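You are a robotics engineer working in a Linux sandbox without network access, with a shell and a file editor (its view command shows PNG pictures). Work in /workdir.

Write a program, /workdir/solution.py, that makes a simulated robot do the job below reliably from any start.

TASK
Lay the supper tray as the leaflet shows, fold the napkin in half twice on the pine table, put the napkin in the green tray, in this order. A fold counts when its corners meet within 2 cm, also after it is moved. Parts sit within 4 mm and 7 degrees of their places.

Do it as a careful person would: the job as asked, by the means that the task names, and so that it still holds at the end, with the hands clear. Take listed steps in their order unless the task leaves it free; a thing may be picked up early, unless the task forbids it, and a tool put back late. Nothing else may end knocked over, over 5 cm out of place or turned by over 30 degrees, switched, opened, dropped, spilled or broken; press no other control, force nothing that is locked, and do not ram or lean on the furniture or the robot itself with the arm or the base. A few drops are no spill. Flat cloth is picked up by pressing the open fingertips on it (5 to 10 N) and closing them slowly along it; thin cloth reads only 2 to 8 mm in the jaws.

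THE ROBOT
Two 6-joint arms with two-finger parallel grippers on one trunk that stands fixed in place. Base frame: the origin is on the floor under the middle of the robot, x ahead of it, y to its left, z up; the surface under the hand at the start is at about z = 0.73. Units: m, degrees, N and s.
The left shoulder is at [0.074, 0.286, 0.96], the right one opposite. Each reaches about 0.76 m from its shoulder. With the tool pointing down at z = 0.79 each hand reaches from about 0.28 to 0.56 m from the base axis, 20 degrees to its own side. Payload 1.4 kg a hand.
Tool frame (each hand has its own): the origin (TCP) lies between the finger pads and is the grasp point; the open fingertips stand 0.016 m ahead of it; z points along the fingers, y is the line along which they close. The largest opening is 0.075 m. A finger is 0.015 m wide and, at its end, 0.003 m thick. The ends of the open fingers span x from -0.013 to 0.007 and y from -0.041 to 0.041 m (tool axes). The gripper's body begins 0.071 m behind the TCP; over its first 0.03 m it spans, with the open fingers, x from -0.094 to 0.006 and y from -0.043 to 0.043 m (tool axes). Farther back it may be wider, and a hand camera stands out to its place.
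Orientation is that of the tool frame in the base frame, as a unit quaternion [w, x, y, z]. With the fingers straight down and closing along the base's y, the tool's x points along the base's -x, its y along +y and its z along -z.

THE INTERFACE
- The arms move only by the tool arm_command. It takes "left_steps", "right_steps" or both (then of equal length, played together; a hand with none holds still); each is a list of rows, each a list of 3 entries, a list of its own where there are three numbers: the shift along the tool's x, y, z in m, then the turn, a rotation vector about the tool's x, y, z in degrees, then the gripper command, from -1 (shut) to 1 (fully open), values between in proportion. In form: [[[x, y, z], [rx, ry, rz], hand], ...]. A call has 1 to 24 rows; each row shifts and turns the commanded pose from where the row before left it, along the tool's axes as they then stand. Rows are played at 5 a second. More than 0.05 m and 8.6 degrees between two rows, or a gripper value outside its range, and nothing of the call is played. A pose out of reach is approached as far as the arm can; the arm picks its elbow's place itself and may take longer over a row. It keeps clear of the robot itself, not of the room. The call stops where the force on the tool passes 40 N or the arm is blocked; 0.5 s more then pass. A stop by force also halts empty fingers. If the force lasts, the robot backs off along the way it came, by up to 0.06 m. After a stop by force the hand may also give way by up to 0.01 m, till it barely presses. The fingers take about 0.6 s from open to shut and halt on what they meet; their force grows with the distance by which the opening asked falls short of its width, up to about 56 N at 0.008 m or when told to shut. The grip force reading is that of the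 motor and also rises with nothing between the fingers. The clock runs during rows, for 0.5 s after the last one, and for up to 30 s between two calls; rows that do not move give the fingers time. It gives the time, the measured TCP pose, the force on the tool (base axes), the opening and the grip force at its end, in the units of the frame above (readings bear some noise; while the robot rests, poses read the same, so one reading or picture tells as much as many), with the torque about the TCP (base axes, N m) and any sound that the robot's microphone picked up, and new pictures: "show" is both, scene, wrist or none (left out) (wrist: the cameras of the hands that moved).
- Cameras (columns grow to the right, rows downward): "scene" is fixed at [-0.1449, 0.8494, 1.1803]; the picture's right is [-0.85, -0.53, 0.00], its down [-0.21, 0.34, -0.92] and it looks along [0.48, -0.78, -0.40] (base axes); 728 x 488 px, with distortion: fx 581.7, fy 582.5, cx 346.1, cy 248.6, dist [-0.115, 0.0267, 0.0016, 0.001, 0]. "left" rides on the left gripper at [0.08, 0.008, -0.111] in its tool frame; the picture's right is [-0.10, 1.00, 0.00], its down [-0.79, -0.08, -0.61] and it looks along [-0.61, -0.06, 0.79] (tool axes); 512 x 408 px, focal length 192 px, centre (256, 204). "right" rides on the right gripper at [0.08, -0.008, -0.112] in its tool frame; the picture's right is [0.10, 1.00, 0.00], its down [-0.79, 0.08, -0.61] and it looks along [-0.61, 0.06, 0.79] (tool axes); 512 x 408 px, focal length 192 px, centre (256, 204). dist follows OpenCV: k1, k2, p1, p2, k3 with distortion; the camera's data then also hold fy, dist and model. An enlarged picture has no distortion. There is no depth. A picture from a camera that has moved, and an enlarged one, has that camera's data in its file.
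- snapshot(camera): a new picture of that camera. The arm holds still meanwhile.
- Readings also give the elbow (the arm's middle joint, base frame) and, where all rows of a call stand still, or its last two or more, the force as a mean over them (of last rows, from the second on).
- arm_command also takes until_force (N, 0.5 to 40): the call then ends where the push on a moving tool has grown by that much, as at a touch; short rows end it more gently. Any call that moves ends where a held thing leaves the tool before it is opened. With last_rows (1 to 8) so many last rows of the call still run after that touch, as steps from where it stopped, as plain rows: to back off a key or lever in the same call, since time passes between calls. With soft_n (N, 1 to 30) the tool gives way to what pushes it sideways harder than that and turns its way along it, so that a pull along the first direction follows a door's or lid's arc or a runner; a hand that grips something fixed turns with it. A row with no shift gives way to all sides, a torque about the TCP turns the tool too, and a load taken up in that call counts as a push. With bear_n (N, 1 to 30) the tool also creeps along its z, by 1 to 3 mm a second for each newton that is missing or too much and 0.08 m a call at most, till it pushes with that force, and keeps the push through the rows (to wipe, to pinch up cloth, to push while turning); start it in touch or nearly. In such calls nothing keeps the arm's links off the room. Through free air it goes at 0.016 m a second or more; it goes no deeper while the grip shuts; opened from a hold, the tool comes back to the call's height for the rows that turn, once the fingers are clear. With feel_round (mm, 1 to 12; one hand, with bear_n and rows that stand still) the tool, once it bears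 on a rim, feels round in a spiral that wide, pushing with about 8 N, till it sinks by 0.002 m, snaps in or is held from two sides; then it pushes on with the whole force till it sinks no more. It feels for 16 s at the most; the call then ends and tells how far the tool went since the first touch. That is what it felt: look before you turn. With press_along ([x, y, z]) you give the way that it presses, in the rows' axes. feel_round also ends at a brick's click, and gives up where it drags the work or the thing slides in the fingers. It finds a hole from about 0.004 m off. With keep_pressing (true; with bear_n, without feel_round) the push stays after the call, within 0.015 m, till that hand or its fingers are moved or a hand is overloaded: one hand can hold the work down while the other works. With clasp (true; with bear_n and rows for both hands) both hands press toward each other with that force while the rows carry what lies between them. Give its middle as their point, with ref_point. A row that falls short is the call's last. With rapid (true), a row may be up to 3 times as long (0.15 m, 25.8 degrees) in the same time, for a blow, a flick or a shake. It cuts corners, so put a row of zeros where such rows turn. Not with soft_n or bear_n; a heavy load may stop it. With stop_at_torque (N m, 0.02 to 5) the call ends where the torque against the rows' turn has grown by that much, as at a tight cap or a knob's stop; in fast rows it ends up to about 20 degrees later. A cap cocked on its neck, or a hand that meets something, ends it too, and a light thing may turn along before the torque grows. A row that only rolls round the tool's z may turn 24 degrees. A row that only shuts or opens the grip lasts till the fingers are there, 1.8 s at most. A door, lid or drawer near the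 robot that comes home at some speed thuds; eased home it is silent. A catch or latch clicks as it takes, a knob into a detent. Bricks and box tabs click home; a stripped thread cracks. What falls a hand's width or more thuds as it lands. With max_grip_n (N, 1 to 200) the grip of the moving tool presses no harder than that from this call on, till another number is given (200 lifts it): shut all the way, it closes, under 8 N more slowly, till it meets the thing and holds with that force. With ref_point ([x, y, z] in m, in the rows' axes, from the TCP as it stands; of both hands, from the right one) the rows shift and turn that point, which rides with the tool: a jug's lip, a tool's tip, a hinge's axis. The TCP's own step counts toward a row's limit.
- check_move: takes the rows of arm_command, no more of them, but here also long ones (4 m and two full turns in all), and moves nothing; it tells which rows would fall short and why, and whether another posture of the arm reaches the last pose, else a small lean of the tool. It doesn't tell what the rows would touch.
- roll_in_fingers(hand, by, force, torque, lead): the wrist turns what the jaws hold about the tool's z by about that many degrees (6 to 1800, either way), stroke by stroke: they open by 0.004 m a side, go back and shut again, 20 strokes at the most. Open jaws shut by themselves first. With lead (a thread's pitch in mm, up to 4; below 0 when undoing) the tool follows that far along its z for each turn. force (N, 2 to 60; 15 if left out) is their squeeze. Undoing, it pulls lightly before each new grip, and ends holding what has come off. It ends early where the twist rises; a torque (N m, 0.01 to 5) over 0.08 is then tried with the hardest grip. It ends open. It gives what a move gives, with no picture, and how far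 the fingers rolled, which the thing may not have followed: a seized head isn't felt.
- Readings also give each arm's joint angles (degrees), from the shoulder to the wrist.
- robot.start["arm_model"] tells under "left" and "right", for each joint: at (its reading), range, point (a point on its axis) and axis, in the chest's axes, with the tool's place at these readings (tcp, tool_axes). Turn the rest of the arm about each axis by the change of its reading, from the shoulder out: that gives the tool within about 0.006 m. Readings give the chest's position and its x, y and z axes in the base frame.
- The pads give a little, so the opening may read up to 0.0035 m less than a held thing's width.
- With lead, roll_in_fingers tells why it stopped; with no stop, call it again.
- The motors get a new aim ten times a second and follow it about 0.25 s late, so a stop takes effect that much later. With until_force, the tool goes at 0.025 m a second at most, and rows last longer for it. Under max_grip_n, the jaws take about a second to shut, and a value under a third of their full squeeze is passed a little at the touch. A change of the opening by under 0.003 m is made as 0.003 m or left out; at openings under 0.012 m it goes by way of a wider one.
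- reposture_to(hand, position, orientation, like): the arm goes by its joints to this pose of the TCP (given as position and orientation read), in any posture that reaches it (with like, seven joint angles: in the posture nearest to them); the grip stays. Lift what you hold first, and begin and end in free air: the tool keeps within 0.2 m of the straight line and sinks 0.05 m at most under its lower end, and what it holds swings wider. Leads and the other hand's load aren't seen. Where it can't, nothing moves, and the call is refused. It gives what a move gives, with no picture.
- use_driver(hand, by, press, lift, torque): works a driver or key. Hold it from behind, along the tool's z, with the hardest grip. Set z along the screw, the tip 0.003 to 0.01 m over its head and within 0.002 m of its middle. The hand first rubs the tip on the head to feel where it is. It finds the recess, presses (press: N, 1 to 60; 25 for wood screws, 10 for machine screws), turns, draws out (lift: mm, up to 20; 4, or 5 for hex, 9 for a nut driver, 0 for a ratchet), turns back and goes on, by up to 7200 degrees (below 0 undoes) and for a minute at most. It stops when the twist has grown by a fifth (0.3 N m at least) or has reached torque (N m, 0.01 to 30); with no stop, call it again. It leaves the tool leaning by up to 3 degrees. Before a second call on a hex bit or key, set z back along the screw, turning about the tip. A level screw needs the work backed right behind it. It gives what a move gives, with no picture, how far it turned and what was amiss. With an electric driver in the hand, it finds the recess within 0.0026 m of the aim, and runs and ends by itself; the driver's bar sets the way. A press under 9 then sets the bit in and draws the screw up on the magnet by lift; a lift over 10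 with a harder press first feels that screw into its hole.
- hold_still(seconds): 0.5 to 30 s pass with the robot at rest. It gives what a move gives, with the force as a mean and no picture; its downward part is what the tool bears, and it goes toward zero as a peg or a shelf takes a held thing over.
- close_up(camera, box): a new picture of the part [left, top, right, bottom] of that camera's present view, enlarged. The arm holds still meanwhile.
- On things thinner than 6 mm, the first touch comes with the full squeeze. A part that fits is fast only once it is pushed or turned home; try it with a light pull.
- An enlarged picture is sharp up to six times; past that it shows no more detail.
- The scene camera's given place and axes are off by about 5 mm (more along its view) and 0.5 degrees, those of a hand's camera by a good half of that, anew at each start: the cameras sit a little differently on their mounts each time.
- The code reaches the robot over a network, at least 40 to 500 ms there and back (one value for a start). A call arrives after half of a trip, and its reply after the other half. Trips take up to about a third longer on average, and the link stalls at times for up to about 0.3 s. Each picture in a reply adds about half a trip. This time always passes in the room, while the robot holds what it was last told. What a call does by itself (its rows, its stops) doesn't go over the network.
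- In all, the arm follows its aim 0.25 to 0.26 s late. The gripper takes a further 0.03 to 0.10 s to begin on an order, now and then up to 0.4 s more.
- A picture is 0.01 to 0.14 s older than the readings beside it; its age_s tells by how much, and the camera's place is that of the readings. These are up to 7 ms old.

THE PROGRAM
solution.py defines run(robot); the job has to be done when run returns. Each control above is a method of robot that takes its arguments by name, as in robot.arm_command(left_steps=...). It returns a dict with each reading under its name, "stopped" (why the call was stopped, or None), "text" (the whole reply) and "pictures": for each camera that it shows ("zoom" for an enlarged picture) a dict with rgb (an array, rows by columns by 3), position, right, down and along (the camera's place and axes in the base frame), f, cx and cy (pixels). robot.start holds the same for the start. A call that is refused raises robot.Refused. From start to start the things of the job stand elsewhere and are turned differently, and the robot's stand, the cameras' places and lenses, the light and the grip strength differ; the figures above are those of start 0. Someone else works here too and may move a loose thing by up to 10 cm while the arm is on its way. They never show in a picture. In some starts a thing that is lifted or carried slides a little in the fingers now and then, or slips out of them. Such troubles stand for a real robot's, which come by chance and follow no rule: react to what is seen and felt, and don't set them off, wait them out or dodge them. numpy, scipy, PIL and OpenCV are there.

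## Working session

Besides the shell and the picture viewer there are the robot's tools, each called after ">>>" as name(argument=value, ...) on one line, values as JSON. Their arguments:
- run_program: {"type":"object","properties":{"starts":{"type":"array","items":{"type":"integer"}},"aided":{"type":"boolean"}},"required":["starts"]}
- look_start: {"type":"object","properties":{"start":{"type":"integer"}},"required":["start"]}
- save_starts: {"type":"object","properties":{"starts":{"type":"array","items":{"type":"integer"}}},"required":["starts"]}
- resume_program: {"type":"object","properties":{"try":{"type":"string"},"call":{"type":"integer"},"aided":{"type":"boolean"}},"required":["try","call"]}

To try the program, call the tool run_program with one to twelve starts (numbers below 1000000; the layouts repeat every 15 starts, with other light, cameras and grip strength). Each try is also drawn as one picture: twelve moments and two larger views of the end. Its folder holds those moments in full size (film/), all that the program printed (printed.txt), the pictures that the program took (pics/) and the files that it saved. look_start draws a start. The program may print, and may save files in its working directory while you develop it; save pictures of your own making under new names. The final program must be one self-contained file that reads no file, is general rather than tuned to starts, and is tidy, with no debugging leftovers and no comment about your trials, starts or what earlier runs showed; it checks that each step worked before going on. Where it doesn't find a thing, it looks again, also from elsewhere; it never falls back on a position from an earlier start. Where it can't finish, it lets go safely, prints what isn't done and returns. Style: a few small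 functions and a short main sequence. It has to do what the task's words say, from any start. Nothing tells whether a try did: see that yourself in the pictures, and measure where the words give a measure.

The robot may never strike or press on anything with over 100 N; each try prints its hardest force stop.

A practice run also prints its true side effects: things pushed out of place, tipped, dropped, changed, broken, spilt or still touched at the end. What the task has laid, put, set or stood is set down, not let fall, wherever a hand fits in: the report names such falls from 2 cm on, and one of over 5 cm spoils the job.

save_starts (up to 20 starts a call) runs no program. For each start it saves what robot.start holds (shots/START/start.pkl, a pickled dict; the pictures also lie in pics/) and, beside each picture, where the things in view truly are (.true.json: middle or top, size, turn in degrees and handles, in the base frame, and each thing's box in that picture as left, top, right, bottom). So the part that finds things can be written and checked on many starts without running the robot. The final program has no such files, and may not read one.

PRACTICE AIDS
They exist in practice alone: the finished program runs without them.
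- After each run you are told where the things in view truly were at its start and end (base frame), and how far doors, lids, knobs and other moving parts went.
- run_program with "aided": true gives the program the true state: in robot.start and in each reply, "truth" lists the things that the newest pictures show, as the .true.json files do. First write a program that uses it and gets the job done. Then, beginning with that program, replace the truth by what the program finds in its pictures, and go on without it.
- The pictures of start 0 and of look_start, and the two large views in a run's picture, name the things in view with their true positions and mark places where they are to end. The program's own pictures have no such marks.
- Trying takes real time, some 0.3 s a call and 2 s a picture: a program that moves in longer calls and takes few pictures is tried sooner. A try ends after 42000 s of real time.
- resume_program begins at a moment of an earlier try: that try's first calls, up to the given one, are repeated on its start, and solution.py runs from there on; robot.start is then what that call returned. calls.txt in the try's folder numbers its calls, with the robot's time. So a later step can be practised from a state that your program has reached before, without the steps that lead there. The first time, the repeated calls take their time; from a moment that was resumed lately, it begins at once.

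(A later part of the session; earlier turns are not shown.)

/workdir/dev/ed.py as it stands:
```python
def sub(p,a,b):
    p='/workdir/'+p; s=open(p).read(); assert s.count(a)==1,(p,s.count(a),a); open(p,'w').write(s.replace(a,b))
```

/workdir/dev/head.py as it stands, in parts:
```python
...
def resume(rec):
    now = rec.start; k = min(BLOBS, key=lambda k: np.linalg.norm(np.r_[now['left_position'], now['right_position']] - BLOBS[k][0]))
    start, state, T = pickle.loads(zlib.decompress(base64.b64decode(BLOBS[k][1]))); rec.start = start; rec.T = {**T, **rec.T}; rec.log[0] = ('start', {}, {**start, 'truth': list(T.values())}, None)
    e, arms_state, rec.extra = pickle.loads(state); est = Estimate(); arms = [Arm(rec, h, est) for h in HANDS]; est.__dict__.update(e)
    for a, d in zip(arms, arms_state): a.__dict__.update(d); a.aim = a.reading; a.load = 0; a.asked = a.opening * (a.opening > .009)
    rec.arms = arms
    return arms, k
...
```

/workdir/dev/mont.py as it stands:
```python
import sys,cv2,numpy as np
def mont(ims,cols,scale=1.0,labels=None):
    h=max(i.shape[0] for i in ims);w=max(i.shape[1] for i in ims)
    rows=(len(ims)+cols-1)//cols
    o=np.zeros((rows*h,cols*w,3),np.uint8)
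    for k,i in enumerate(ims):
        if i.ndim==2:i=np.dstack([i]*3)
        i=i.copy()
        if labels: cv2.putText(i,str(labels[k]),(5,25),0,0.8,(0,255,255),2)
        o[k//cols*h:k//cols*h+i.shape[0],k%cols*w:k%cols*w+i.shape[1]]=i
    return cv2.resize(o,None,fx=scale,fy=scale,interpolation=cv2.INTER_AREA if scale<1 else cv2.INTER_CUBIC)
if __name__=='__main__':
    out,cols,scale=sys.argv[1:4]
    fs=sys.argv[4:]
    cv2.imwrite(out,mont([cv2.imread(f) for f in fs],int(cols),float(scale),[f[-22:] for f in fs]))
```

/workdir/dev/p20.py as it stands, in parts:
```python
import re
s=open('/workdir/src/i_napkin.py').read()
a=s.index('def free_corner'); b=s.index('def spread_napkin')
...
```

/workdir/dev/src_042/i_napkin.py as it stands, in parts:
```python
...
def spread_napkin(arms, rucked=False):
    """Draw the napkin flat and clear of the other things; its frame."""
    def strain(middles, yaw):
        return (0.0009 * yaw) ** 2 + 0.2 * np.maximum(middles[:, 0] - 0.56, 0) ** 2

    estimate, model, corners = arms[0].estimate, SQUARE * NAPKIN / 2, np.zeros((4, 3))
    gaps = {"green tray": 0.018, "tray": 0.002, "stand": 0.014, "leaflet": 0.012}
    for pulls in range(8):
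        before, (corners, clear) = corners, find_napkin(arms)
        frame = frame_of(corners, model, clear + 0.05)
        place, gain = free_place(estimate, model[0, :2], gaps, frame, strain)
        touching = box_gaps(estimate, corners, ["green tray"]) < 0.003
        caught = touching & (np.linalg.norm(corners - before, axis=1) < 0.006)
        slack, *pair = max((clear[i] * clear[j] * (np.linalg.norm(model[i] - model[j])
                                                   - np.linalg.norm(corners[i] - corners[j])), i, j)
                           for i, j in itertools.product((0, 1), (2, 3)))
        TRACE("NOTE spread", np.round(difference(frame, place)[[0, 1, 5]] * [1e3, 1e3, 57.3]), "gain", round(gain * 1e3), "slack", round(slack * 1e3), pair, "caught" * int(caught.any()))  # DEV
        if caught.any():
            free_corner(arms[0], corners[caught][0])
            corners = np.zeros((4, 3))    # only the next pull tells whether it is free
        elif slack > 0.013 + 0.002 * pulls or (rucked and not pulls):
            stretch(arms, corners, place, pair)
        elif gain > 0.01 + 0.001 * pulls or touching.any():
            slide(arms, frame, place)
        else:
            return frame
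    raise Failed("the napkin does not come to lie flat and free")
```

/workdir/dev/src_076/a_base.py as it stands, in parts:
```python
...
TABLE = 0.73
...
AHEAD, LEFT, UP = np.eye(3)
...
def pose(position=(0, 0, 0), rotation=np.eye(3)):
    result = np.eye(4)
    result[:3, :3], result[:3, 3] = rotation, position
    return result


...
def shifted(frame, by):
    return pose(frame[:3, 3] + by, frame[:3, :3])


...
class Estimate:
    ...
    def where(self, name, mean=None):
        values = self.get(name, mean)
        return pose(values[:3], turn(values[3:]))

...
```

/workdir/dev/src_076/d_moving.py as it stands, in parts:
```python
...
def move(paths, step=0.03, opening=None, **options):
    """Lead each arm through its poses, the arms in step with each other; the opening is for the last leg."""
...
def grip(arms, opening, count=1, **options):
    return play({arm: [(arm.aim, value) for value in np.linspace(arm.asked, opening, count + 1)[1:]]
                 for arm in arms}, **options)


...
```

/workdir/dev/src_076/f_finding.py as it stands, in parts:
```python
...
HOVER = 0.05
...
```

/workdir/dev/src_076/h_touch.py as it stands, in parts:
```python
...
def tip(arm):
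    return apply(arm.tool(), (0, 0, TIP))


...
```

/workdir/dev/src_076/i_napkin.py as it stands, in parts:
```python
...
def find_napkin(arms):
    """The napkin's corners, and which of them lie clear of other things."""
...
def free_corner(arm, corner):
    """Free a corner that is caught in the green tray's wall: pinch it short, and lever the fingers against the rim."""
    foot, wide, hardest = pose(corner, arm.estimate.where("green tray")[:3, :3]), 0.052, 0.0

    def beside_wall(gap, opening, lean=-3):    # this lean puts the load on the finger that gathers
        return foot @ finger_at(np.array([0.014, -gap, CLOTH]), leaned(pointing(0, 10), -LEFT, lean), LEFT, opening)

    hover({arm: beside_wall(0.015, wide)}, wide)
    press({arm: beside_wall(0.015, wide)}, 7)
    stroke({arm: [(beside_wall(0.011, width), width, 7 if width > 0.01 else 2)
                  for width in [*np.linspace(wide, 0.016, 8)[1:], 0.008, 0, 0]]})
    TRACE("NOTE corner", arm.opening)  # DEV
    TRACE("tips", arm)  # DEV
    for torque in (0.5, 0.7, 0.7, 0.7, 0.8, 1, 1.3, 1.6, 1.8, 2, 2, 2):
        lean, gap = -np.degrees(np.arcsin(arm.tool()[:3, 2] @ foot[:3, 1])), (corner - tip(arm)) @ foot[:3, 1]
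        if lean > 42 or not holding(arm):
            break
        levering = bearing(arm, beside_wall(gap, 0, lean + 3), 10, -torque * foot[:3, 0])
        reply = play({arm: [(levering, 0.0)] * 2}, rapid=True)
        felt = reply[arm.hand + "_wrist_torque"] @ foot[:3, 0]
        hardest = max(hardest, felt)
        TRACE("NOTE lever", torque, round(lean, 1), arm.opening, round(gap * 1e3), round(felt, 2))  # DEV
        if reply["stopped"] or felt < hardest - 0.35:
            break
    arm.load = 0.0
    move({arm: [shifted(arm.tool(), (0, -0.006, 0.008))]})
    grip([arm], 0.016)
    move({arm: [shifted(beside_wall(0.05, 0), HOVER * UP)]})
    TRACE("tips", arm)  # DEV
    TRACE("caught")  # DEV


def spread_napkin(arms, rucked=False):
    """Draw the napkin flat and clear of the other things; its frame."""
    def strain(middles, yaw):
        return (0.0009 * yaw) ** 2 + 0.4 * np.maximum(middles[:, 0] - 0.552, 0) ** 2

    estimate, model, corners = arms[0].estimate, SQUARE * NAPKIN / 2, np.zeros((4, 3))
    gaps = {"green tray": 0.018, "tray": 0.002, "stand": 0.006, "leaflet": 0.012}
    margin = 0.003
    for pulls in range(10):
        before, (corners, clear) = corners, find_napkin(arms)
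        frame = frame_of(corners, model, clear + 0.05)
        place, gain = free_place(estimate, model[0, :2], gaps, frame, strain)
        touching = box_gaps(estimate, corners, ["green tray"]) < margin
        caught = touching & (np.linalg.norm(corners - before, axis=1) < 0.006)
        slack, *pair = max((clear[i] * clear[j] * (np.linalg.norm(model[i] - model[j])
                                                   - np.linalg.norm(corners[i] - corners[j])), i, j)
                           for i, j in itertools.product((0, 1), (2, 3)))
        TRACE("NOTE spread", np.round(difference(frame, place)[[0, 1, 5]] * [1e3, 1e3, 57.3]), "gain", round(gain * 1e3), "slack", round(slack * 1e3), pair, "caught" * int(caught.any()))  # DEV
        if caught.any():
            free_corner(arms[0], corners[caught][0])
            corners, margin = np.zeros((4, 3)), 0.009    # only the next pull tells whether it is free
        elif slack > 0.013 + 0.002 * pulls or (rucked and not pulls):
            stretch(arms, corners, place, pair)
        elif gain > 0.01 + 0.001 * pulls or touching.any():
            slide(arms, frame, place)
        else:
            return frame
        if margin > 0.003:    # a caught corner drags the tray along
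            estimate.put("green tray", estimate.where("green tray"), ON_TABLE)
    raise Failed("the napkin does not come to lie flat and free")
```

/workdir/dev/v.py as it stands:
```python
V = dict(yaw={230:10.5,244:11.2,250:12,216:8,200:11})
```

```bash
cd /workdir/dev; grep -h "NOTE lever\|NOTE corner\|NOTE caught\|NOTE spread" ../runs/076_start289/out.txt | cut -c1-140 | head -32; ls ../runs | grep "^06[3-7]"; for d in ../runs/067*; do echo $d; grep -h "NOTE" $d/out.txt | cut -c1-150 | head -40; done; cat e33.py; grep -n "NOTE corner" -B14 -A6 ../runs/076_start274/out.txt | cut -c1-170 | head -40
```

```text
   NOTE spread [-16.   0.   9.] gain 16 slack 0 [1, 3] 
   NOTE spread [ 0. -8.  4.] gain 21 slack 13 [0, 2] caught
   NOTE corner 0.0018
   NOTE lever 0.5 -0.1 0.0018 26 0.14
   NOTE lever 0.7 4.0 0.0018 29 0.18
   NOTE lever 0.7 7.8 0.0018 30 0.2
   NOTE lever 0.7 11.5 0.0018 30 0.15
   NOTE lever 0.8 14.6 0.0018 29 0.17
   NOTE lever 1 18.1 0.0018 30 0.14
   NOTE lever 1.3 22.6 0.0018 32 0.17
   NOTE lever 1.6 27.7 0.0018 34 0.1
   NOTE lever 1.8 33.5 0.0018 39 0.33
   NOTE lever 2 39.1 0.0018 42 0.65
   NOTE caught [ -15. -103.    5.] [0.425, 0.26, 0.745] -80.0 0
   NOTE spread [ 12. -43.  10.] gain 174 slack 0 [1, 3] 
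   NOTE spread [ -5. -17.   5.] gain 36 slack 24 [0, 2] caught
   NOTE corner 0.0018
   NOTE lever 0.5 -0.8 0.0018 26 0.12
   NOTE lever 0.7 2.6 0.0018 29 0.16
   NOTE lever 0.7 6.3 0.0018 30 0.19
   NOTE lever 0.7 9.4 0.0018 30 0.16
   NOTE lever 0.8 12.7 0.0018 30 0.14
   NOTE lever 1 16.4 0.0018 32 0.18
   NOTE lever 1.3 20.7 0.0018 36 0.15
   NOTE lever 1.6 25.2 0.0018 38 0.18
   NOTE lever 1.8 30.9 0.0018 43 0.09
   NOTE lever 2 36.9 0.0018 49 0.58
   NOTE caught [ -16. -103.    5.] [0.429, 0.243, 0.745] -79.0 0
   NOTE spread [ 12. -45.   6.] gain 165 slack 0 [1, 3] 
   NOTE spread [ -8. -16.   4.] gain 42 slack 16 [0, 2] 
   NOTE spread [-5. -4.  2.] gain 7 slack 12 [0, 2] caught
   NOTE corner 0.0018
063_start259
064_start259
065_start259
066_start259
067_start259
../runs/067_start259
   NOTE above [-1.  1.  1.]
RESULT 0.5 -0.9 [ 18. -23.   5.] 0.0016   NOTE caught [ -16. -103.    5.] [0.425, 0.266, 0.745] -79.0 0
RESULT 0.7 3.2 [ 16. -26.   4.] 0.0016   NOTE caught [ -16. -103.    5.] [0.425, 0.266, 0.745] -79.0 0
RESULT 0.7 6.9 [ 16. -26.   4.] 0.0016   NOTE caught [ -16. -103.    5.] [0.425, 0.266, 0.745] -79.0 0
RESULT 0.7 10.8 [ 16. -27.   4.] 0.0016   NOTE caught [ -16. -103.    5.] [0.425, 0.266, 0.745] -79.0 0
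RESULT 0.8 14.2 [ 16. -28.   5.] 0.0016   NOTE caught [ -16. -103.    5.] [0.425, 0.266, 0.745] -79.0 0
RESULT 1 17.5 [ 16. -29.   6.] 0.0018   NOTE caught [ -16. -103.    5.] [0.425, 0.266, 0.745] -79.0 0
RESULT 1.3 21.2 [ 16. -31.   7.] 0.0018   NOTE caught [ -16. -103.    5.] [0.425, 0.266, 0.745] -79.0 0
RESULT 1.6 25.4 [ 16. -32.   8.] 0.002   NOTE caught [ -16. -104.    5.] [0.425, 0.266, 0.745] -79.0 0
RESULT 1.8 30.4 [ 16. -34.  10.] 0.002   NOTE caught [ -16. -104.    5.] [0.425, 0.266, 0.745] -79.0 0
RESULT 2 35.6 [ 15. -35.  11.] 0.0026   NOTE caught [ -15. -105.    5.] [0.425, 0.266, 0.745] -79.0 0
RESULT 2 43.4 [ 12. -44.  11.] 0.0016   NOTE caught [ -31. -130.    6.] [0.425, 0.266, 0.745] -79.0 0
   NOTE caught [ -35. -106.    9.] [0.425, 0.266, 0.745] -79.0 0

def main(r):
    arms, k = resume(r); arm, right = arms
    estimate = arm.estimate
    corners, clear = find_napkin(arms)
    foot, force = pose(corners[1], estimate.where("green tray")[:3, :3]), V['n']
    def rel(): return np.round(apply(np.linalg.inv(foot), tip(arm)) * 1e3)
    def beside_wall(opening, lean, gap):
        return foot @ finger_at(np.array([V['x'], -gap, CLOTH]), leaned(pointing(0, 10), -LEFT, lean), LEFT, opening)
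    lean, wide = V['lean'], V['wide']
    hover({arm: beside_wall(wide, lean, V['gap'])}, wide)
    press({arm: beside_wall(wide, lean, V['gap'])}, force)
    print('RESULT press', rel(), r.last['left_wrist_torque'])
    TRACE('tips', arm)
    stroke({arm: [(beside_wall(opening, lean, V['gap'] - V['feed']), opening, force) for opening in np.linspace(wide, 0.016, 8)[1:]]})
    print('RESULT gathered', rel(), r.last['left_wrist_torque'], arm.opening)
    TRACE('tips', arm)
    stroke({arm: [(beside_wall(opening, lean, V['gap'] - V['feed']), opening, V['n2']) for opening in (0.008, 0, 0)]})
    print('RESULT shut', rel(), arm.opening)
    TRACE('tips', arm)
    for torque in (0.5, 0.7, 0.7, 0.7, 0.8, 1, 1.3, 1.6, 1.8, 2, 2):
        lean = -np.degrees(np.arcsin(arm.tool()[:3, 2] @ foot[:3, 1]))
        print("RESULT", torque, round(lean, 1), rel(), arm.opening, end='')
        TRACE('caught')
        levering = bearing(arm, beside_wall(0, lean + 3, -rel()[1] / 1e3), V['n3'], -torque * foot[:3, 0])
        if lean > 40 or play({arm: [(levering, 0.0)] * 2}, rapid=True)["stopped"]:
            break
    TRACE('tips', arm)
    arm.load = 0.0
    move({arm: [shifted(arm.tool(), (0, -0.006, 0.008))]})
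    grip([arm], 0.016)
    move({arm: [shifted(beside_wall(0.07, 0, 0.016), HOVER * UP)]})
    TRACE("tips", arm)
    TRACE('caught')
247-   fit r tray 50 48 48 0.12 arm [ 0.4 -0.3  0.3] [-0.1 -0.1  0.1] at [ 0.3833 -0.3345  0.73  ] [-0.   0.   0.6]
248-   fit r green tray 42 42 42 0.12 arm [-0.2 -0.1  0.1] [0.  0.  0.1] at [0.4159 0.2767 0.73  ] [ 0.   0.  10.4]
249-   fit l green tray 72 72 72 0.12 arm [-0.2  0.4 -0.5] [-0.  0. -0.] at [0.4159 0.2766 0.73  ] [ 0.   0.  10.4]
250-   fit l tray 61 57 57 0.12 arm [-0.3  0.4  0.5] [-0.1 -0.  -0. ] at [ 0.3834 -0.3345  0.73  ] [-0.   0.   0.6]
251-   corners [[712, 168], [421, 172], [403, -153], [720, -159]] [1, 0, 1, 1]
252-  napkin seen [[0.725, -0.165, 0.731], [0.715, 0.158, 0.731], [0.426, 0.169, 0.735], [0.404, -0.152, 0.731]] 0.748 0.99
253-   NOTE spread [-1. -9.  4.] gain 15 slack 10 [0, 2] caught
254-#115 t=132.6 {'show': 'wrist'}  l12 [0.448 0.124 0.793] F[0.2, -0.3, 1.2] o=51.6 g=0
255-   fit l green tray 27 27 27 0.12 arm [ 1.1 -0.7 -0.6] [-0.1 -0.1 -0. ] at [0.416  0.2767 0.73  ] [ 0.   0.  10.4]
256-#116 t=133.7 {'max_grip_n': 200}  l2 [0.446 0.124 0.765] F[0.4, 0.2, 0.7] o=51.6 g=0
257-   NOTE above [-0. -1. -1.]
258-#117 t=135.5   l6 [0.446 0.124 0.749] F[-0.3, 1.1, 11.7] o=51.4 g=0
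259-   drift press [-0.4 -1.7  5.8][-0.5  0.1 -0.2]
260-#118 t=138.1   l10 [0.448 0.144 0.75 ] F[0.6, -2.3, 5.2] o=7.9 g=7
261:   NOTE corner 0.0079
262-#119 close_up {'camera': 'left', 'box': [126, 70, 386, 278]}
263-#120 t=139.7 {'rapid': True}  l2 [0.446 0.14  0.75 ] F[0.6, 0.8, 11.9] o=1.8 g=37
264-   NOTE lever 0.5 -0.3 0.0018 24 0.05
265-#121 t=140.7 {'rapid': True}  l2 [0.446 0.14  0.751] F[1.3, 2.9, 12.2] o=1.8 g=37
266-   NOTE lever 0.7 4.7 0.0018 29 0.13
267-#122 t=141.7 {'rapid': True}  l2 [0.445 0.142 0.752] F[0.4, 1.8, 9.4] o=1.8 g=37
--
307-   fit r tray 52 50 50 0.12 arm [ 0.2 -0.5  0.1] [-0.1 -0.   0.1] at [ 0.3834 -0.3345  0.73  ] [-0.   0.   0.6]
308-   fit r green tray 43 43 43 0.11 arm [-0.1 -0.   0. ] [ 0. -0. -0.] at [0.4183 0.2707 0.73  ] [ 0.   0.  10.5]
309-   fit l green tray 72 72 72 0.11 arm [ 0.   0.1 -0.5] [-0.1 -0.  -0. ] at [0.4178 0.2697 0.73  ] [ 0.  0. 11.]
310-   fit l tray 64 62 62 0.12 arm [-0.3  0.3  0.1] [-0.  0. -0.] at [ 0.3834 -0.3345  0.73  ] [-0.   0.   0.6]
311-   corners [[710, 168], [423, 164], [417, -139], [722, -157]] [1, 0, 1, 1]
312-  napkin seen [[0.728, -0.163, 0.731], [0.713, 0.16, 0.731], [0.43, 0.162, 0.735], [0.419, -0.139, 0.731]] 0.751 0.93
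313-   NOTE spread [ -6. -18.   5.] gain 38 slack 31 [0, 2] caught
314-#141 t=173.7 {'show': 'wrist'}  l12 [0.452 0.112 0.799] F[0.3, 0.8, 0.0] o=51.7 g=0
315-   fit l green tray 27 27 27 0.12 arm [ 0.4 -0.4 -0.7] [-0.1 -0.   0. ] at [0.4172 0.2699 0.73  ] [ 0.  0. 11.]
316-#142 t=174.8 {'max_grip_n': 200}  l2 [0.447 0.113 0.77 ] F[-2.2, 0.8, 0.7] o=51.7 g=0
317-   NOTE above [-1. -5.  4.]
318-#143 t=176.6   l6 [0.446 0.115 0.749] F[-1.9, 1.8, 9.8] o=51.7 g=0
319-   drift press [-1.8 -2.9  5. ][-0.8  0.3 -0.2]
320-#144 t=179.2   l10 [0.448 0.135 0.75 ] F[-0.1, -1.6, 5.6] o=1.8 g=43
321:   NOTE corner 0.0018
322-#145 close_up {'camera': 'left', 'box': [126, 70, 386, 278]}
323-#146 t=180.3 {'rapid': True}  l2 [0.447 0.133 0.749] F[-0.2, 0.9, 11.6] o=1.8 g=44
324-   NOTE lever 0.5 -0.5 0.0018 25 0.14
```

```bash
cd /workdir/dev; cat show2.py; grep -n "close_up" ../runs/067_start259/out.txt | head; grep -n "NOTE corner\|NOTE caught" -A1 -B1 ../runs/076_start274/out.txt | grep close_up | head -4;  grep -n "NOTE corner\|NOTE caught" -A1 -B1 ../runs/076_start289/out.txt | grep close_up | head -4; sed -n 1,40p ../runs/067_start259/out.txt | cut -c1-150 | tail -22; cat ../src/b_models.py | sed -n 1,75p
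```

```text
import sys,pickle,cv2
from mont import mont
# show2.py cols scale run:i,j,a-b[cam] ...
ims=[];lab=[]
for a in sys.argv[3:]:
    run,idx=a.split(':'); log=pickle.load(open('/workdir/runs/'+run.replace('_','_start')+'/log.pkl','rb'))
    for t in idx.split(','):
        cam=t[-1] if t[-1].isalpha() else ''; t=t.rstrip('lrs'); lo,hi=(t.split('-')*2)[:2]
        for i in range(int(lo),min(int(hi)+1,len(log))):
            for c,p in (log[i][2].get('pictures') or {}).items():
                c=log[i][1].get('camera',c)
                if cam and c[0]!=cam: continue
                im=p['rgb']; im=(cv2.imdecode(im,1) if im.ndim==1 else im)[...,::-1]
                f=min(512/im.shape[1],408/im.shape[0])
                if f<1: im=cv2.resize(im,None,fx=f,fy=f,interpolation=cv2.INTER_AREA)
                ims.append(im);lab.append(f'{run.split("_")[1]}:{i}{c[0]}')
cv2.imwrite('/workdir/dev/m1.jpg',mont(ims,int(sys.argv[1]),float(sys.argv[2]),lab))
15:#5 close_up {'camera': 'left', 'box': [126, 70, 386, 278]}
18:#7 close_up {'camera': 'left', 'box': [126, 70, 386, 278]}
21:#9 close_up {'camera': 'left', 'box': [126, 70, 386, 278]}
43:#20 close_up {'camera': 'left', 'box': [126, 70, 386, 278]}
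47:#24 close_up {'camera': 'left', 'box': [126, 70, 386, 278]}
262-#119 close_up {'camera': 'left', 'box': [126, 70, 386, 278]}
286-#133 close_up {'camera': 'left', 'box': [126, 70, 386, 278]}
322-#145 close_up {'camera': 'left', 'box': [126, 70, 386, 278]}
346-#159 close_up {'camera': 'left', 'box': [126, 70, 386, 278]}
261-#119 close_up {'camera': 'left', 'box': [126, 70, 386, 278]}
285-#133 close_up {'camera': 'left', 'box': [126, 70, 386, 278]}
321-#145 close_up {'camera': 'left', 'box': [126, 70, 386, 278]}
345-#159 close_up {'camera': 'left', 'box': [126, 70, 386, 278]}
#8 t=148.0   l3 [0.448 0.147 0.75 ] F[2.1, -2.9, 3.9] o=1.6 g=51
RESULT shut [ 18. -23.   5.] 0.0016
#9 close_up {'camera': 'left', 'box': [126, 70, 386, 278]}
RESULT 0.5 -0.9 [ 18. -23.   5.] 0.0016   NOTE caught [ -16. -103.    5.] [0.425, 0.266, 0.745] -79.0 0
#10 t=149.1 {'rapid': True}  l2 [0.447 0.144 0.75 ] F[1.2, 1.4, 11.5] o=1.6 g=51
RESULT 0.7 3.2 [ 16. -26.   4.] 0.0016   NOTE caught [ -16. -103.    5.] [0.425, 0.266, 0.745] -79.0 0
#11 t=150.1 {'rapid': True}  l2 [0.447 0.145 0.751] F[0.4, 1.4, 11.7] o=1.6 g=51
RESULT 0.7 6.9 [ 16. -26.   4.] 0.0016   NOTE caught [ -16. -103.    5.] [0.425, 0.266, 0.745] -79.0 0
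#12 t=151.1 {'rapid': True}  l2 [0.447 0.145 0.752] F[-0.1, 1.0, 11.4] o=1.6 g=51
RESULT 0.7 10.8 [ 16. -27.   4.] 0.0016   NOTE caught [ -16. -103.    5.] [0.425, 0.266, 0.745] -79.0 0
#13 t=152.1 {'rapid': True}  l2 [0.447 0.145 0.753] F[1.3, -0.4, 10.7] o=1.6 g=51
RESULT 0.8 14.2 [ 16. -28.   5.] 0.0016   NOTE caught [ -16. -103.    5.] [0.425, 0.266, 0.745] -79.0 0
#14 t=153.2 {'rapid': True}  l2 [0.447 0.144 0.754] F[0.5, 0.2, 10.2] o=1.8 g=51
RESULT 1 17.5 [ 16. -29.   6.] 0.0018   NOTE caught [ -16. -103.    5.] [0.425, 0.266, 0.745] -79.0 0
#15 t=154.2 {'rapid': True}  l2 [0.447 0.144 0.756] F[0.6, 1.1, 12.0] o=1.8 g=51
RESULT 1.3 21.2 [ 16. -31.   7.] 0.0018   NOTE caught [ -16. -103.    5.] [0.425, 0.266, 0.745] -79.0 0
#16 t=155.2 {'rapid': True}  l2 [0.447 0.144 0.758] F[0.1, 1.2, 10.7] o=2.0 g=51
RESULT 1.6 25.4 [ 16. -32.   8.] 0.002   NOTE caught [ -16. -104.    5.] [0.425, 0.266, 0.745] -79.0 0
#17 t=156.2 {'rapid': True}  l2 [0.446 0.144 0.76 ] F[-0.6, 3.1, 10.8] o=2.0 g=51
RESULT 1.8 30.4 [ 16. -34.  10.] 0.002   NOTE caught [ -16. -104.    5.] [0.425, 0.266, 0.745] -79.0 0
#18 t=157.2 {'rapid': True}  l2 [0.446 0.144 0.762] F[-1.2, 4.1, 11.8] o=2.6 g=51
RESULT 2 35.6 [ 15. -35.  11.] 0.0026   NOTE caught [ -15. -105.    5.] [0.425, 0.266, 0.745] -79.0 0
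# ---------------------------------------------------------------- what things look like

class Edge(namedtuple("Edge", "rows outward colour top_only")):
    """The outermost of some rows of points, one under the other; its colour falls off outward.

    With top_only it counts only where the topmost row is outermost.
    """

    def seen_from(self, camera):
        rays = self.rows - camera[:3, 3]
        outermost = np.arctan2(np.sum(rays * self.outward, axis=2), -rays[..., 2]).argmax(axis=0)
        points = self.rows[outermost, np.arange(len(outermost))]
        return points, np.cross(UP, self.outward), ~(self.top_only & (outermost > 0))


class Silhouette(namedtuple("Silhouette", "body cover colour")):
    """The outline of a convex body, where another one does not cover it."""

    def seen_from(self, camera):
        def flat(points):
            local = apply(np.linalg.inv(camera), points)
            return np.float32(1000 * local[:, :2] / local[:, 2:])

        corners = self.body[cv2.convexHull(flat(self.body), clockwise=True, returnPoints=False).ravel()]
        points = np.concatenate([np.linspace(a, b, 1 + int(np.linalg.norm(b - a) / 0.004), endpoint=False)
                                 for a, b in zip(corners, np.roll(corners, -1, axis=0))])
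        ways, cover = np.roll(points, -1, axis=0) - points, cv2.convexHull(flat(self.cover))
        shown = [cv2.pointPolygonTest(cover, point.tolist(), True) < -5 for point in flat(points + ways / 2)]
        return points + ways / 2, unit(ways), np.array(shown)


PINE_WARMTH, PINE_TINT, PINE_LIGHT = 0.39, 0.04, 115
CONTRAST = {
    "red": lambda r, g, b: r - 1.6 * g + 0.45 * b,
    "gold": lambda r, g, b: g - 0.6 * b,
    "green": lambda r, g, b: (1.5 * g - r - 0.5 * b) * 70 / (g + 60),
    "celadon": lambda r, g, b: 1.6 * g - r,
    "navy": lambda r, g, b: b - r,
    "white": lambda r, g, b: np.minimum(r, b),
}


def lathed(profile):
    return np.concatenate([circle(radius) + z * UP for radius, z in profile])


def round_edge(profile, colour, top_only=False, centre=(0, 0), sense=1):
    return Edge(lathed(profile).reshape(len(profile), -1, 3) + (*centre, 0), sense * circle(1.0), colour, top_only)


def straight_edges(corners, heights, colour, trim, top_only=False):
    """The sides of an anticlockwise polygon, without its corners."""
    corners, edges = np.pad(corners, ((0, 0), (0, 1))), []
    for a, b in zip(corners, np.roll(corners, -1, axis=0)):
        along, count = unit(b - a), max(6, int(np.linalg.norm(b - a) / 0.008))
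        rows = np.array([np.linspace(a + trim * along, b - trim * along, count) + z * UP for z in heights])
        edges.append(Edge(rows, np.tile(np.cross(along, UP), (count, 1)), colour, top_only))
    return edges


def rectangle(x, y):
    return np.array([(x, y), (-x, y), (-x, -y), (x, -y)])


TRAY_HALF, TRAY_FLOOR, REST_TOP = (0.085, 0.1375), 0.005, 0.0195
GREEN_HALF, GREEN_FLOOR, GREEN_RIM = 0.105, 0.005, 0.030
STICK_HALF, STICK_THICK, STAND_TOP = 0.106, 0.007, 0.0135
NAPKIN, CLOTH = 0.322, 0.0013

# What stands in the hands' way: half its ground plan, its height, and how much it leans back.
Box = namedtuple("Box", "half height slope")
BOXES = {
    "tray": Box(TRAY_HALF, 0.012, 0),
    "green tray": Box((GREEN_HALF, GREEN_HALF), GREEN_RIM, 0),
    "stand": Box((0.032, 0.095), 0.02, 0),
```

```bash
cd /workdir/dev; python3 show2.py 4 0.92 067_259:5,9,20,24 076_274:115l,119,133,145 076_289:115l,119,133,145
```

```text
(no output)
```

View /workdir/dev/m1.jpg

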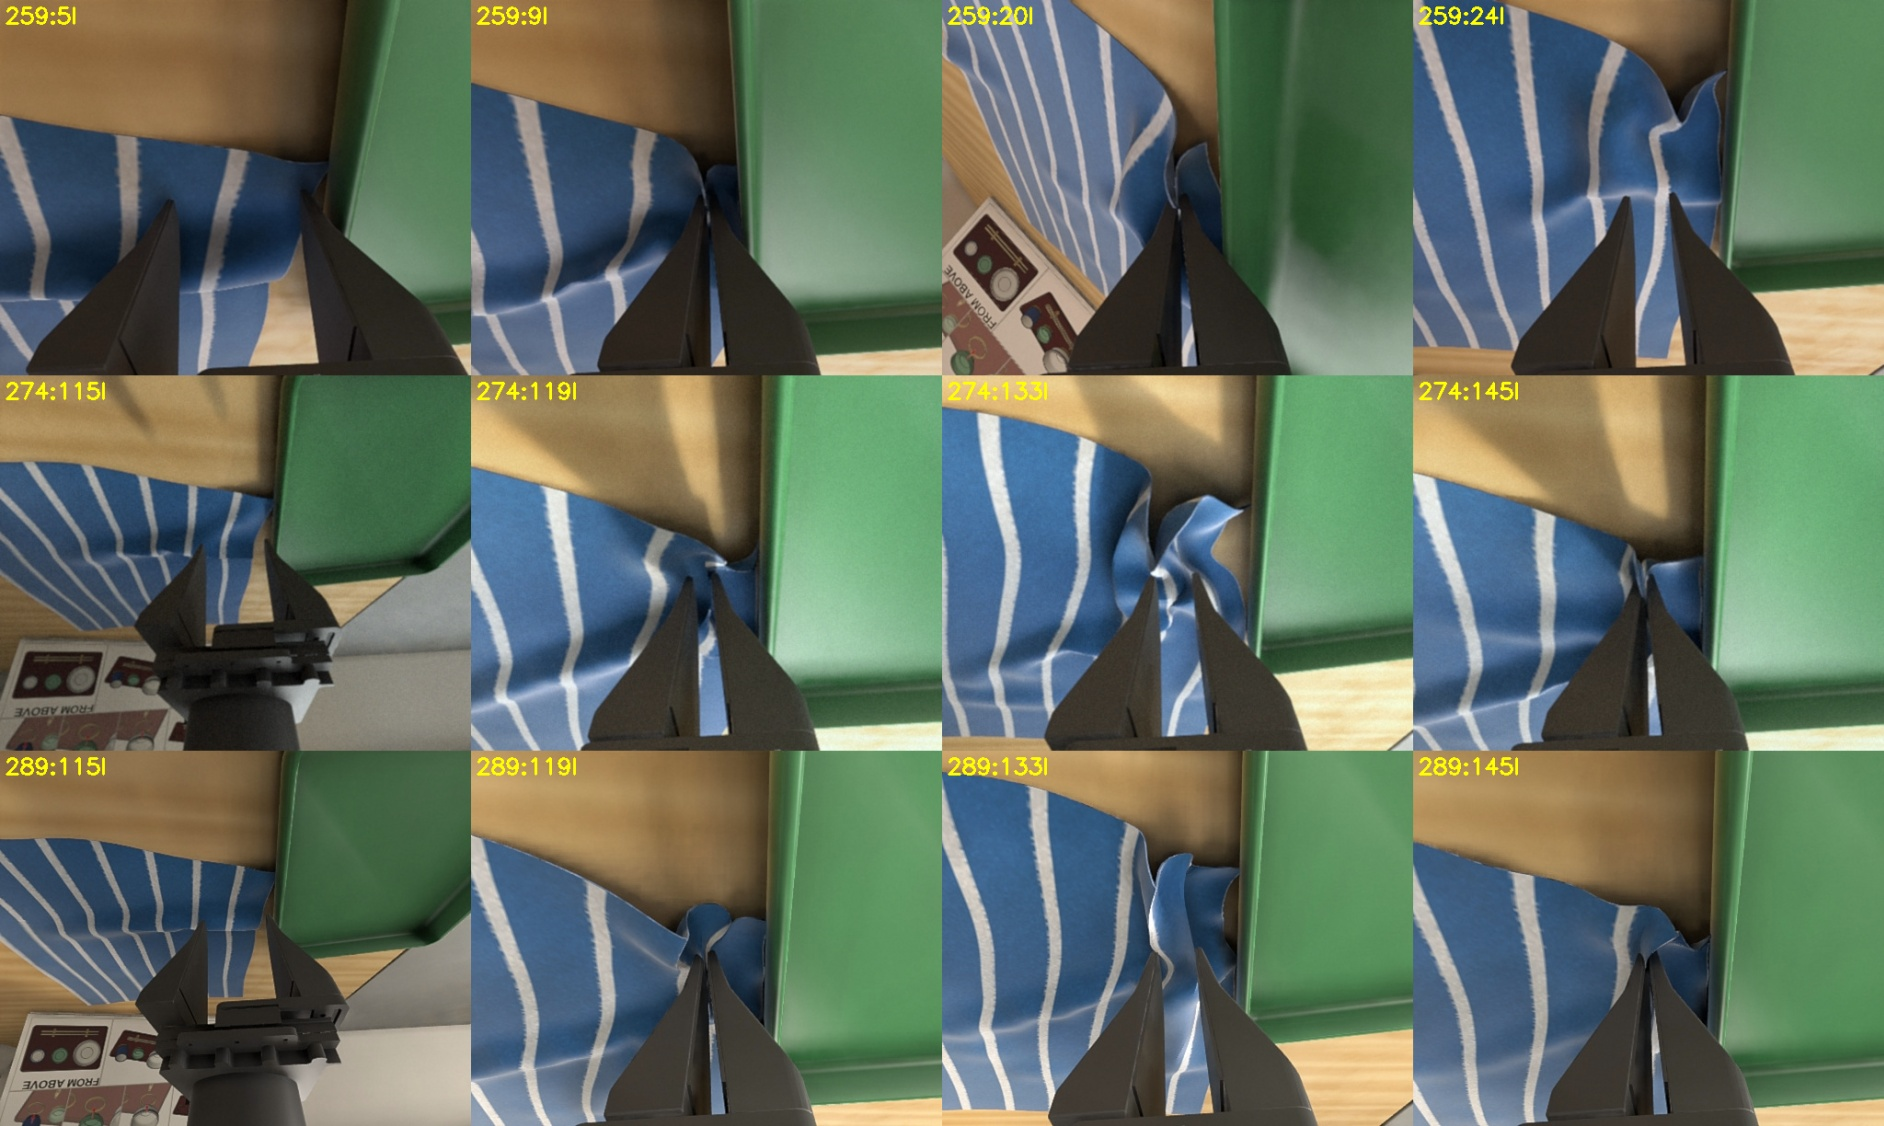

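```bash
cd /workdir/dev; cat x.sh; cat > p24.py <<'E'
from ed import sub
f='src/i_napkin.py'
sub(f,"for torque in (0.5, 0.7, 0.7, 0.7, 0.8, 1, 1.3, 1.6, 1.8, 2, 2, 2):","for torque in np.clip(np.arange(0, 3.6, 0.2), 0.7, 3):")
sub(f,"if lean > 42 or not","if lean > 58 or not")
sub(f,"round(gap * 1e3), round(felt, 2))","round(gap * 1e3), round(felt, 2), round((tip(arm)[2] - TABLE) * 1e3), reply['left_force'], reply['stopped'])")
E
python3 p24.py
cat > e39.py <<'E'

def main(r):
    arms, k = resume(r); arm, right = arms
    corners, clear = find_napkin(arms)
    free_corner(arm, corners[1])
E
./x.sh e39.py "dict()" 076_274:111 076_289:111; grep -n "^#11[0-4]" ../runs/076_start274/out.txt ../runs/076_start289/out.txt | cut -c1-160
```

```text
#!/bin/bash
# x.sh exp.py 'V-dict' states...
echo "V = $2" > /workdir/dev/v.py; e=$1; shift; shift; python3 /workdir/dev/build.py $e+v.py "$@"
1957 lines
../runs/076_start274/out.txt:239:#110 t=120.8 {'max_grip_n': 200}  l2 [0.541 0.085 0.768] F[-0.4, 0.2, 0.4] o=14.3 g=0 r2 [ 0.52  -0.118  0.777] F[-3.3, -1.4, 0
../runs/076_start274/out.txt:241:#111 t=122.6   l6 [0.542 0.084 0.75 ] F[-1.1, -0.3, 11.7] o=14.3 g=0 r6 [ 0.521 -0.119  0.755] F[-2.8, -1.3, 5.0] o=13.9 g=0
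../runs/076_start274/out.txt:243:#112 t=124.4   l6 [0.524 0.075 0.752] F[2.8, 0.9, 7.4] o=14.1 g=0 r6 [ 0.523 -0.125  0.756] F[0.6, 1.8, 5.6] o=13.8 g=0
../runs/076_start274/out.txt:245:#113 t=126.0   l5 [0.506 0.078 0.786] F[0.0, -0.2, -1.1] o=14.3 g=0 r5 [ 0.524 -0.132  0.8  ] F[-0.2, -0.2, -0.2] o=13.9 g=0
../runs/076_start274/out.txt:246:#114 t=128.8 {'show': 'wrist'}  l11 [0.369 0.112 1.023] F[1.0, 0.4, 0.6] o=74.5 g=0 r11 [ 0.365 -0.167  1.036] F[0.3, 0.4, 0.3]
../runs/076_start289/out.txt:238:#110 t=148.0 {'max_grip_n': 200}  l2 [0.54  0.083 0.772] F[-3.1, -0.6, 0.8] o=14.3 g=0 r2 [ 0.524 -0.12   0.779] F[0.6, 0.0, 0.
../runs/076_start289/out.txt:240:#111 t=150.3   l6 [0.54  0.082 0.751] F[-0.7, -0.4, 6.0] o=14.3 g=0 r6 [ 0.524 -0.12   0.756] F[1.8, 1.2, 3.5] o=13.6 g=0
../runs/076_start289/out.txt:242:#112 t=152.3   l6 [0.516 0.075 0.752] F[2.7, -0.9, 5.6] o=14.3 g=0 r6 [ 0.526 -0.127  0.755] F[-1.3, 0.5, 5.0] o=13.6 g=0
../runs/076_start289/out.txt:244:#113 t=154.1   l5 [0.501 0.079 0.793] F[1.1, -0.8, 0.0] o=14.3 g=0 r5 [ 0.528 -0.133  0.799] F[-1.3, -0.4, -0.4] o=13.6 g=0
../runs/076_start289/out.txt:245:#114 t=157.1 {'show': 'wrist'}  l11 [0.367 0.112 1.027] F[-1.0, 1.0, -1.3] o=74.5 g=0 r11 [ 0.364 -0.167  1.033] F[1.5, 0.5, 0.
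```

```bash
cd /workdir/dev; ./x.sh e39.py "dict()" 076_274:113 076_289:113
```

```text
1957 lines
```

>>> resume_program(try="076_start274", call=113, aided=true)

```text
start 274: the program ran to its end; ended at 150 s after 19 calls; force stops 0; side effects: none; picture: runs/077_start274/film.png
truly, at the start (base frame, m): rice bowl middle [0.593, -0.245, 0.757], turned -170.0 degrees; relish dish middle [0.555, -0.375, 0.743], turned 107.0 degrees; tea cup middle [0.656, -0.368, 0.759], turned 129.0 degrees; long chopstick middle [0.318, -0.061, 0.747], turned 112.0 degrees; long chopstick middle [0.354, -0.047, 0.747], turned 112.0 degrees; napkin middle [0.572, -0.002, 0.731], its own corners [[0.726, -0.18, 0.731], [0.748, 0.142, 0.731], [0.426, 0.169, 0.735], [0.405, -0.153, 0.731]], 100% lying open; pine table top [0.648, -0.06, 0.73], turned 90.0 degrees; basket top [0.424, 0.273, 0.735], turned -80.0 degrees; supper tray middle [0.383, -0.335, 0.742], turned -90.0 degrees; chopstick stand middle [0.336, -0.054, 0.736], turned -68.0 degrees; green tray middle [0.424, 0.273, 0.745], turned -80.0 degrees
truly, at the end (base frame, m): rice bowl middle [0.406, -0.256, 0.762], turned -168.0 degrees; relish dish middle [0.415, -0.352, 0.748], turned 107.0 degrees; tea cup middle [0.411, -0.429, 0.764], turned 115.0 degrees; long chopstick middle [0.318, -0.061, 0.747], turned 112.0 degrees; long chopstick middle [0.354, -0.047, 0.747], turned 112.0 degrees; napkin middle [0.552, 0.02, 0.731], its own corners [[0.7, -0.161, 0.731], [0.723, 0.162, 0.731], [0.417, 0.16, 0.737], [0.396, -0.118, 0.731]], 96% lying open; pine table top [0.648, -0.06, 0.73], turned 90.0 degrees; basket top [0.425, 0.269, 0.735], turned -79.0 degrees; green tray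 middle [0.425, 0.269, 0.745], turned -79.0 degrees; chopstick stand middle [0.336, -0.054, 0.736], turned -68.0 degrees; supper tray middle [0.383, -0.335, 0.742], turned -90.0 degrees
```

>>> resume_program(try="076_start289", call=113, aided=true)

```text
start 289: the program ran to its end; ended at 189 s after 23 calls; force stops 0; side effects: none; picture: runs/078_start289/film.png
truly, at the start (base frame, m): rice bowl middle [0.593, -0.245, 0.757], turned -170.0 degrees; relish dish middle [0.555, -0.375, 0.743], turned 107.0 degrees; tea cup middle [0.656, -0.368, 0.759], turned 129.0 degrees; long chopstick middle [0.318, -0.061, 0.747], turned 112.0 degrees; long chopstick middle [0.354, -0.047, 0.747], turned 112.0 degrees; napkin middle [0.572, -0.002, 0.731], its own corners [[0.726, -0.18, 0.731], [0.748, 0.142, 0.731], [0.426, 0.169, 0.735], [0.405, -0.153, 0.731]], 100% lying open; pine table top [0.648, -0.06, 0.73], turned 90.0 degrees; basket top [0.424, 0.273, 0.735], turned -80.0 degrees; supper tray middle [0.383, -0.335, 0.742], turned -90.0 degrees; chopstick stand middle [0.336, -0.054, 0.736], turned -68.0 degrees; green tray middle [0.424, 0.273, 0.745], turned -80.0 degrees
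truly, at the end (base frame, m): rice bowl middle [0.406, -0.258, 0.762], turned -168.0 degrees; relish dish middle [0.412, -0.353, 0.748], turned 106.0 degrees; tea cup middle [0.412, -0.429, 0.764], turned 114.0 degrees; long chopstick middle [0.318, -0.061, 0.747], turned 112.0 degrees; long chopstick middle [0.354, -0.047, 0.747], turned 112.0 degrees; napkin middle [0.549, 0.032, 0.733], its own corners [[0.696, -0.148, 0.731], [0.713, 0.176, 0.731], [0.434, 0.155, 0.731], [0.391, -0.096, 0.731]], 89% lying open; pine table top [0.648, -0.06, 0.73], turned 90.0 degrees; basket top [0.425, 0.271, 0.735], turned -80.0 degrees; green tray middle [0.425, 0.271, 0.745], turned -80.0 degrees; chopstick stand middle [0.336, -0.054, 0.736], turned -68.0 degrees; supper tray middle [0.383, -0.335, 0.742], turned -90.0 degrees
```

```bash
cd /workdir/dev; for s in 274 289; do d=$(ls -d ../runs/*start$s | tail -1); echo $d; grep -h "NOTE\|Error\|Failed" $d/out.txt | cut -c1-150; done
```

```text
../runs/077_start274
   NOTE above [1. 0. 4.]
   NOTE corner 0.0018
   NOTE lever 0.7 -1.3 0.0018 20 0.09 5 [0.5, 1.3, 11.1] None
   NOTE lever 0.7 4.1 0.0018 24 0.11 5 [-0.5, 2.0, 10.0] None
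   NOTE lever 0.7 8.0 0.0018 24 0.34 5 [0.8, 0.2, 10.1] None
   NOTE lever 0.7 11.6 0.0018 25 0.52 6 [-0.3, -0.5, 11.4] None
   NOTE lever 0.8 15.0 0.0019 25 0.64 7 [0.6, -1.0, 11.1] None
   NOTE lever 1.0 18.7 0.0019 26 0.68 8 [0.9, -0.9, 10.4] None
   NOTE lever 1.2000000000000002 22.5 0.0019 27 0.78 9 [-0.2, 1.6, 11.0] None
   NOTE lever 1.4000000000000001 26.3 0.0021 29 0.91 10 [0.4, 1.3, 10.5] None
   NOTE lever 1.6 30.6 0.0018 30 0.21 8 [2.2, 0.5, 5.5] None
   NOTE caught [ -29. -105.    7.] [0.425, 0.269, 0.745] -79.0 0
../runs/078_start289
   NOTE above [-1. -1.  1.]
   NOTE corner 0.0018
   NOTE lever 0.7 -0.3 0.0018 25 0.15 3 [0.2, 2.3, 12.7] None
   NOTE lever 0.7 4.7 0.0018 28 0.17 4 [-0.2, 2.3, 12.3] None
   NOTE lever 0.7 8.8 0.0018 30 0.14 3 [0.2, 3.1, 12.4] None
   NOTE lever 0.7 12.4 0.0018 29 0.12 3 [-0.1, 1.7, 10.8] None
   NOTE lever 0.8 15.9 0.0018 29 0.12 3 [0.7, 2.1, 9.7] None
   NOTE lever 1.0 19.9 0.0018 29 0.07 4 [-0.2, 2.3, 8.0] None
   NOTE lever 1.2000000000000002 24.4 0.0018 32 0.11 3 [0.1, 3.5, 10.1] None
   NOTE lever 1.4000000000000001 29.1 0.0018 34 0.29 4 [-0.4, 1.6, 8.2] None
   NOTE lever 1.6 33.8 0.0018 37 0.43 7 [0.0, 2.5, 9.6] None
   NOTE lever 1.8 38.9 0.0018 39 0.68 10 [0.2, 2.6, 9.2] None
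   NOTE lever 2.0 44.6 0.0018 41 0.63 14 [-1.1, 4.3, 10.5] None
   NOTE lever 2.2 50.5 0.0018 42 0.91 17 [-1.4, 6.4, 13.1] None
   NOTE lever 2.4000000000000004 57.1 0.0018 43 0.35 22 [1.6, 4.2, 10.1] None
   NOTE caught [ -11. -116.    1.] [0.425, 0.271, 0.745] -80.0 0
```

```bash
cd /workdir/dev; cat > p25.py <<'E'
from ed import sub
f='src/i_napkin.py'
sub(f,"if lean > 58 or not","if lean > 63 or not")
sub(f,"""foot, wide, hardest = pose(corner, arm.estimate.where("green tray")[:3, :3]), 0.052, 0.0
""","""foot, wide, hardest, freed = pose(corner, arm.estimate.where("green tray")[:3, :3]), 0.052, 0.0, False
""")
sub(f,"""        hardest = max(hardest, felt)
""","""        hardest, freed = max(hardest, felt), felt < hardest - 0.35
""")
sub(f,"""or felt < hardest - 0.35:
            break""","""or freed:
            break""")
sub(f,"""(0, -0.006, 0.008))]})
    grip([arm], 0.016)
    move({arm: [shifted(beside_wall(0.05, 0), HOVER * UP)]})""","""(0, -0.022 if freed else -0.004, 0.008))]})
    grip([arm], 0.016)
    move({arm: [shifted(beside_wall(0.06, 0), HOVER * UP)]})""")
sub(f,"""    margin = 0.003
""","")
sub(f,"""["green tray"]) < margin""","""["green tray"]) < 0.003""")
sub(f,"""            corners, margin = np.zeros((4, 3)), 0.009    # only the next pull tells whether it is free
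""","")
sub(f,"""        if margin > 0.003:    # a caught corner drags the tray along""","""        if touching.any():    # a caught corner drags the tray along""")
E
python3 p25.py; cat t106.py; sed -n 1,80p ../src/c_seeing.py
```

```text
import glob,re,ast,numpy as np,sys
ims=[]
for g in sys.argv[1:]:
  for d in sorted(glob.glob('/workdir/runs/%s_start*'%g)):
    t=open(d+'/out.txt').read(); s=int(d.split('start')[-1])
    m=re.search(r'napkin down (\[\[.*\]\])',t)
    if not m: continue
    def get(tag,txt,last=False):
        a=re.findall(r'napkin %s (\[\[.*\]\])'%tag,txt)
        return np.array(ast.literal_eval(a[-1 if last else 0]))*1e3 if a else None
    f1=get('FOLD1',t); sc=get('scooped',t[:m.start()],True); dn=get('down',t); f2=get('(?:FOLD2|seen)',t[m.end():])
    u=(f1[1]-f1[0])/np.linalg.norm(f1[1]-f1[0]); R=np.array([[u[1],-u[0],0],[u[0],u[1],0],[0,0,1]])
    rel=lambda c:' '.join('%s'%(R@(c[i]-c[0])).round().astype(int).tolist() for i in (1,2)).replace(', ',',')
    held=re.findall(r'HELD \[(\S+)\] \[(\S+)\]',t[:m.start()])[-1]; n=len(re.findall('napkin scooped',t[:m.start()]))
    call=int(re.findall(r"#(\d+) t=\S+ \{'show': 'wrist'\}",t[:m.start()])[-1])
    print(s,'L%d'%(s%15),n,*held,'sc',rel(sc),'dn',rel(dn),'f2',rel(f2),'push',(R@(f2[0]-dn[0]))[1].round(),call)
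# ---------------------------------------------------------------- seeing

class Arm:
    """One arm with the estimate of its errors."""

    # Joint offsets, shift of the base, shift of the tool, shift and turn of the camera.
    SIGMA = np.r_[np.radians([0.5, 1, 1, 4, 3, 4]), [0.02] * 3, [0.006] * 3, [0.003] * 3, [0.005] * 3]
    # What those leave unexplained; it changes as the joints move.
    SLACK = np.array([0.0012] * 3 + [0.004] * 3)

    def __init__(self, robot, hand, estimate):
        start = robot.start
        self.robot, self.hand, self.estimate, self.slack = robot, hand, estimate, hand + " slack"
        self.chain = Chain(start["arm_model"][hand], np.array(start["chest position"]))
        self.joints, self.side = self.chain.home, 1 if hand == "left" else -1
        estimate.reset(hand, 0.0, self.SIGMA)
        estimate.reset(self.slack, 0.0, self.SLACK)
        self.read(start)
        self.aim, self.asked, self.load = self.reading, self.opening, 0.0
        self.mount = np.linalg.inv(self.reading) @ camera_reading(start["pictures"][hand])
        self.gains = colour_gains(start["pictures"][hand]["rgb"])
        self.anchor()

    def anchor(self):
        """Take in that the fingertips lie within some millimetres of their reading."""
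        def residuals(mean):
            return (self.tool(mean=mean) - self.reading)[:3, 3] / 0.007
        self.estimate.update(residuals, [self.hand], 9)

    def read(self, reply):
        w, x, y, z = reply[self.hand + "_orientation"]
        self.opening = reply[self.hand + "_opening"]
        self.force = np.array(reply.get(self.hand + "_mean force", reply[self.hand + "_force"]))
        self.follow(pose(reply[self.hand + "_position"], Rotation.from_quat([x, y, z, w]).as_matrix()))

    def follow(self, reading):
        joints = self.chain.inverse(reading, self.joints)[0]
        kept = np.exp(-np.linalg.norm(joints - self.joints))
        self.estimate.fade(self.slack, kept, self.SLACK * np.sqrt(1 - kept ** 2))
        self.reading, self.joints = reading, joints

    def tool(self, joints=None, mean=None):
        errors, slack = self.estimate.get(self.hand, mean), self.estimate.get(self.slack, mean)
        frame = self.chain.forward((self.joints if joints is None else joints) + errors[:6])[0]
        return pose(apply(frame, errors[9:12]) + errors[6:9] + slack[:3], turn(slack[3:]) @ frame[:3, :3])

    def camera_in_tool(self, mean=None):
        errors = self.estimate.get(self.hand, mean)
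        return pose(self.mount[:3, 3] + errors[12:15], turn(errors[15:]) @ self.mount[:3, :3])

    def joints_for(self, target):
        """The joint readings at which the tool truly has this pose, and the distance left over."""
        errors, slack = self.estimate.get(self.hand), self.estimate.get(self.slack)
        rotation = turn(-slack[3:]) @ target[:3, :3]
        position = target[:3, 3] - slack[:3] - errors[6:9] - rotation @ errors[9:12]
        joints, miss = self.chain.inverse(pose(position, rotation), self.chain.home)
        return joints - errors[:6], miss

    def reading_for(self, target):
        joints = self.joints_for(target)[0]
        return self.chain.forward(joints)[0] @ np.linalg.inv(self.tool(joints)) @ target

    def bend(self, joints):
        """The elbow's angle, less a margin for how far the wrist truly lies from where it reads."""
        shift = np.r_[self.estimate.get(self.hand)[6:9], 0, 0, 0]
        change = np.linalg.pinv(self.chain.forward(joints)[1])[2] @ shift
        return joints[2] + min(0.75 * change, -0.5 * change)

    def room(self, target):
        """Degrees left to the nearest joint limit, or to a stretched elbow; below 0 out of reach."""
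        joints, miss = self.joints_for(target)
        if miss > 1e-3:
            return -90.0
        low, high = self.chain.limits.T
        return np.degrees(min(*(joints - low), *(high - joints), 2 * (self.bend(joints) - STRETCHED)))

    def nearer(self, target, by):
        return shifted(target, by * unit((self.chain.points[0] - target[:3, 3]) * (1, 1, 0)))

    def check_reach(self, target):
```

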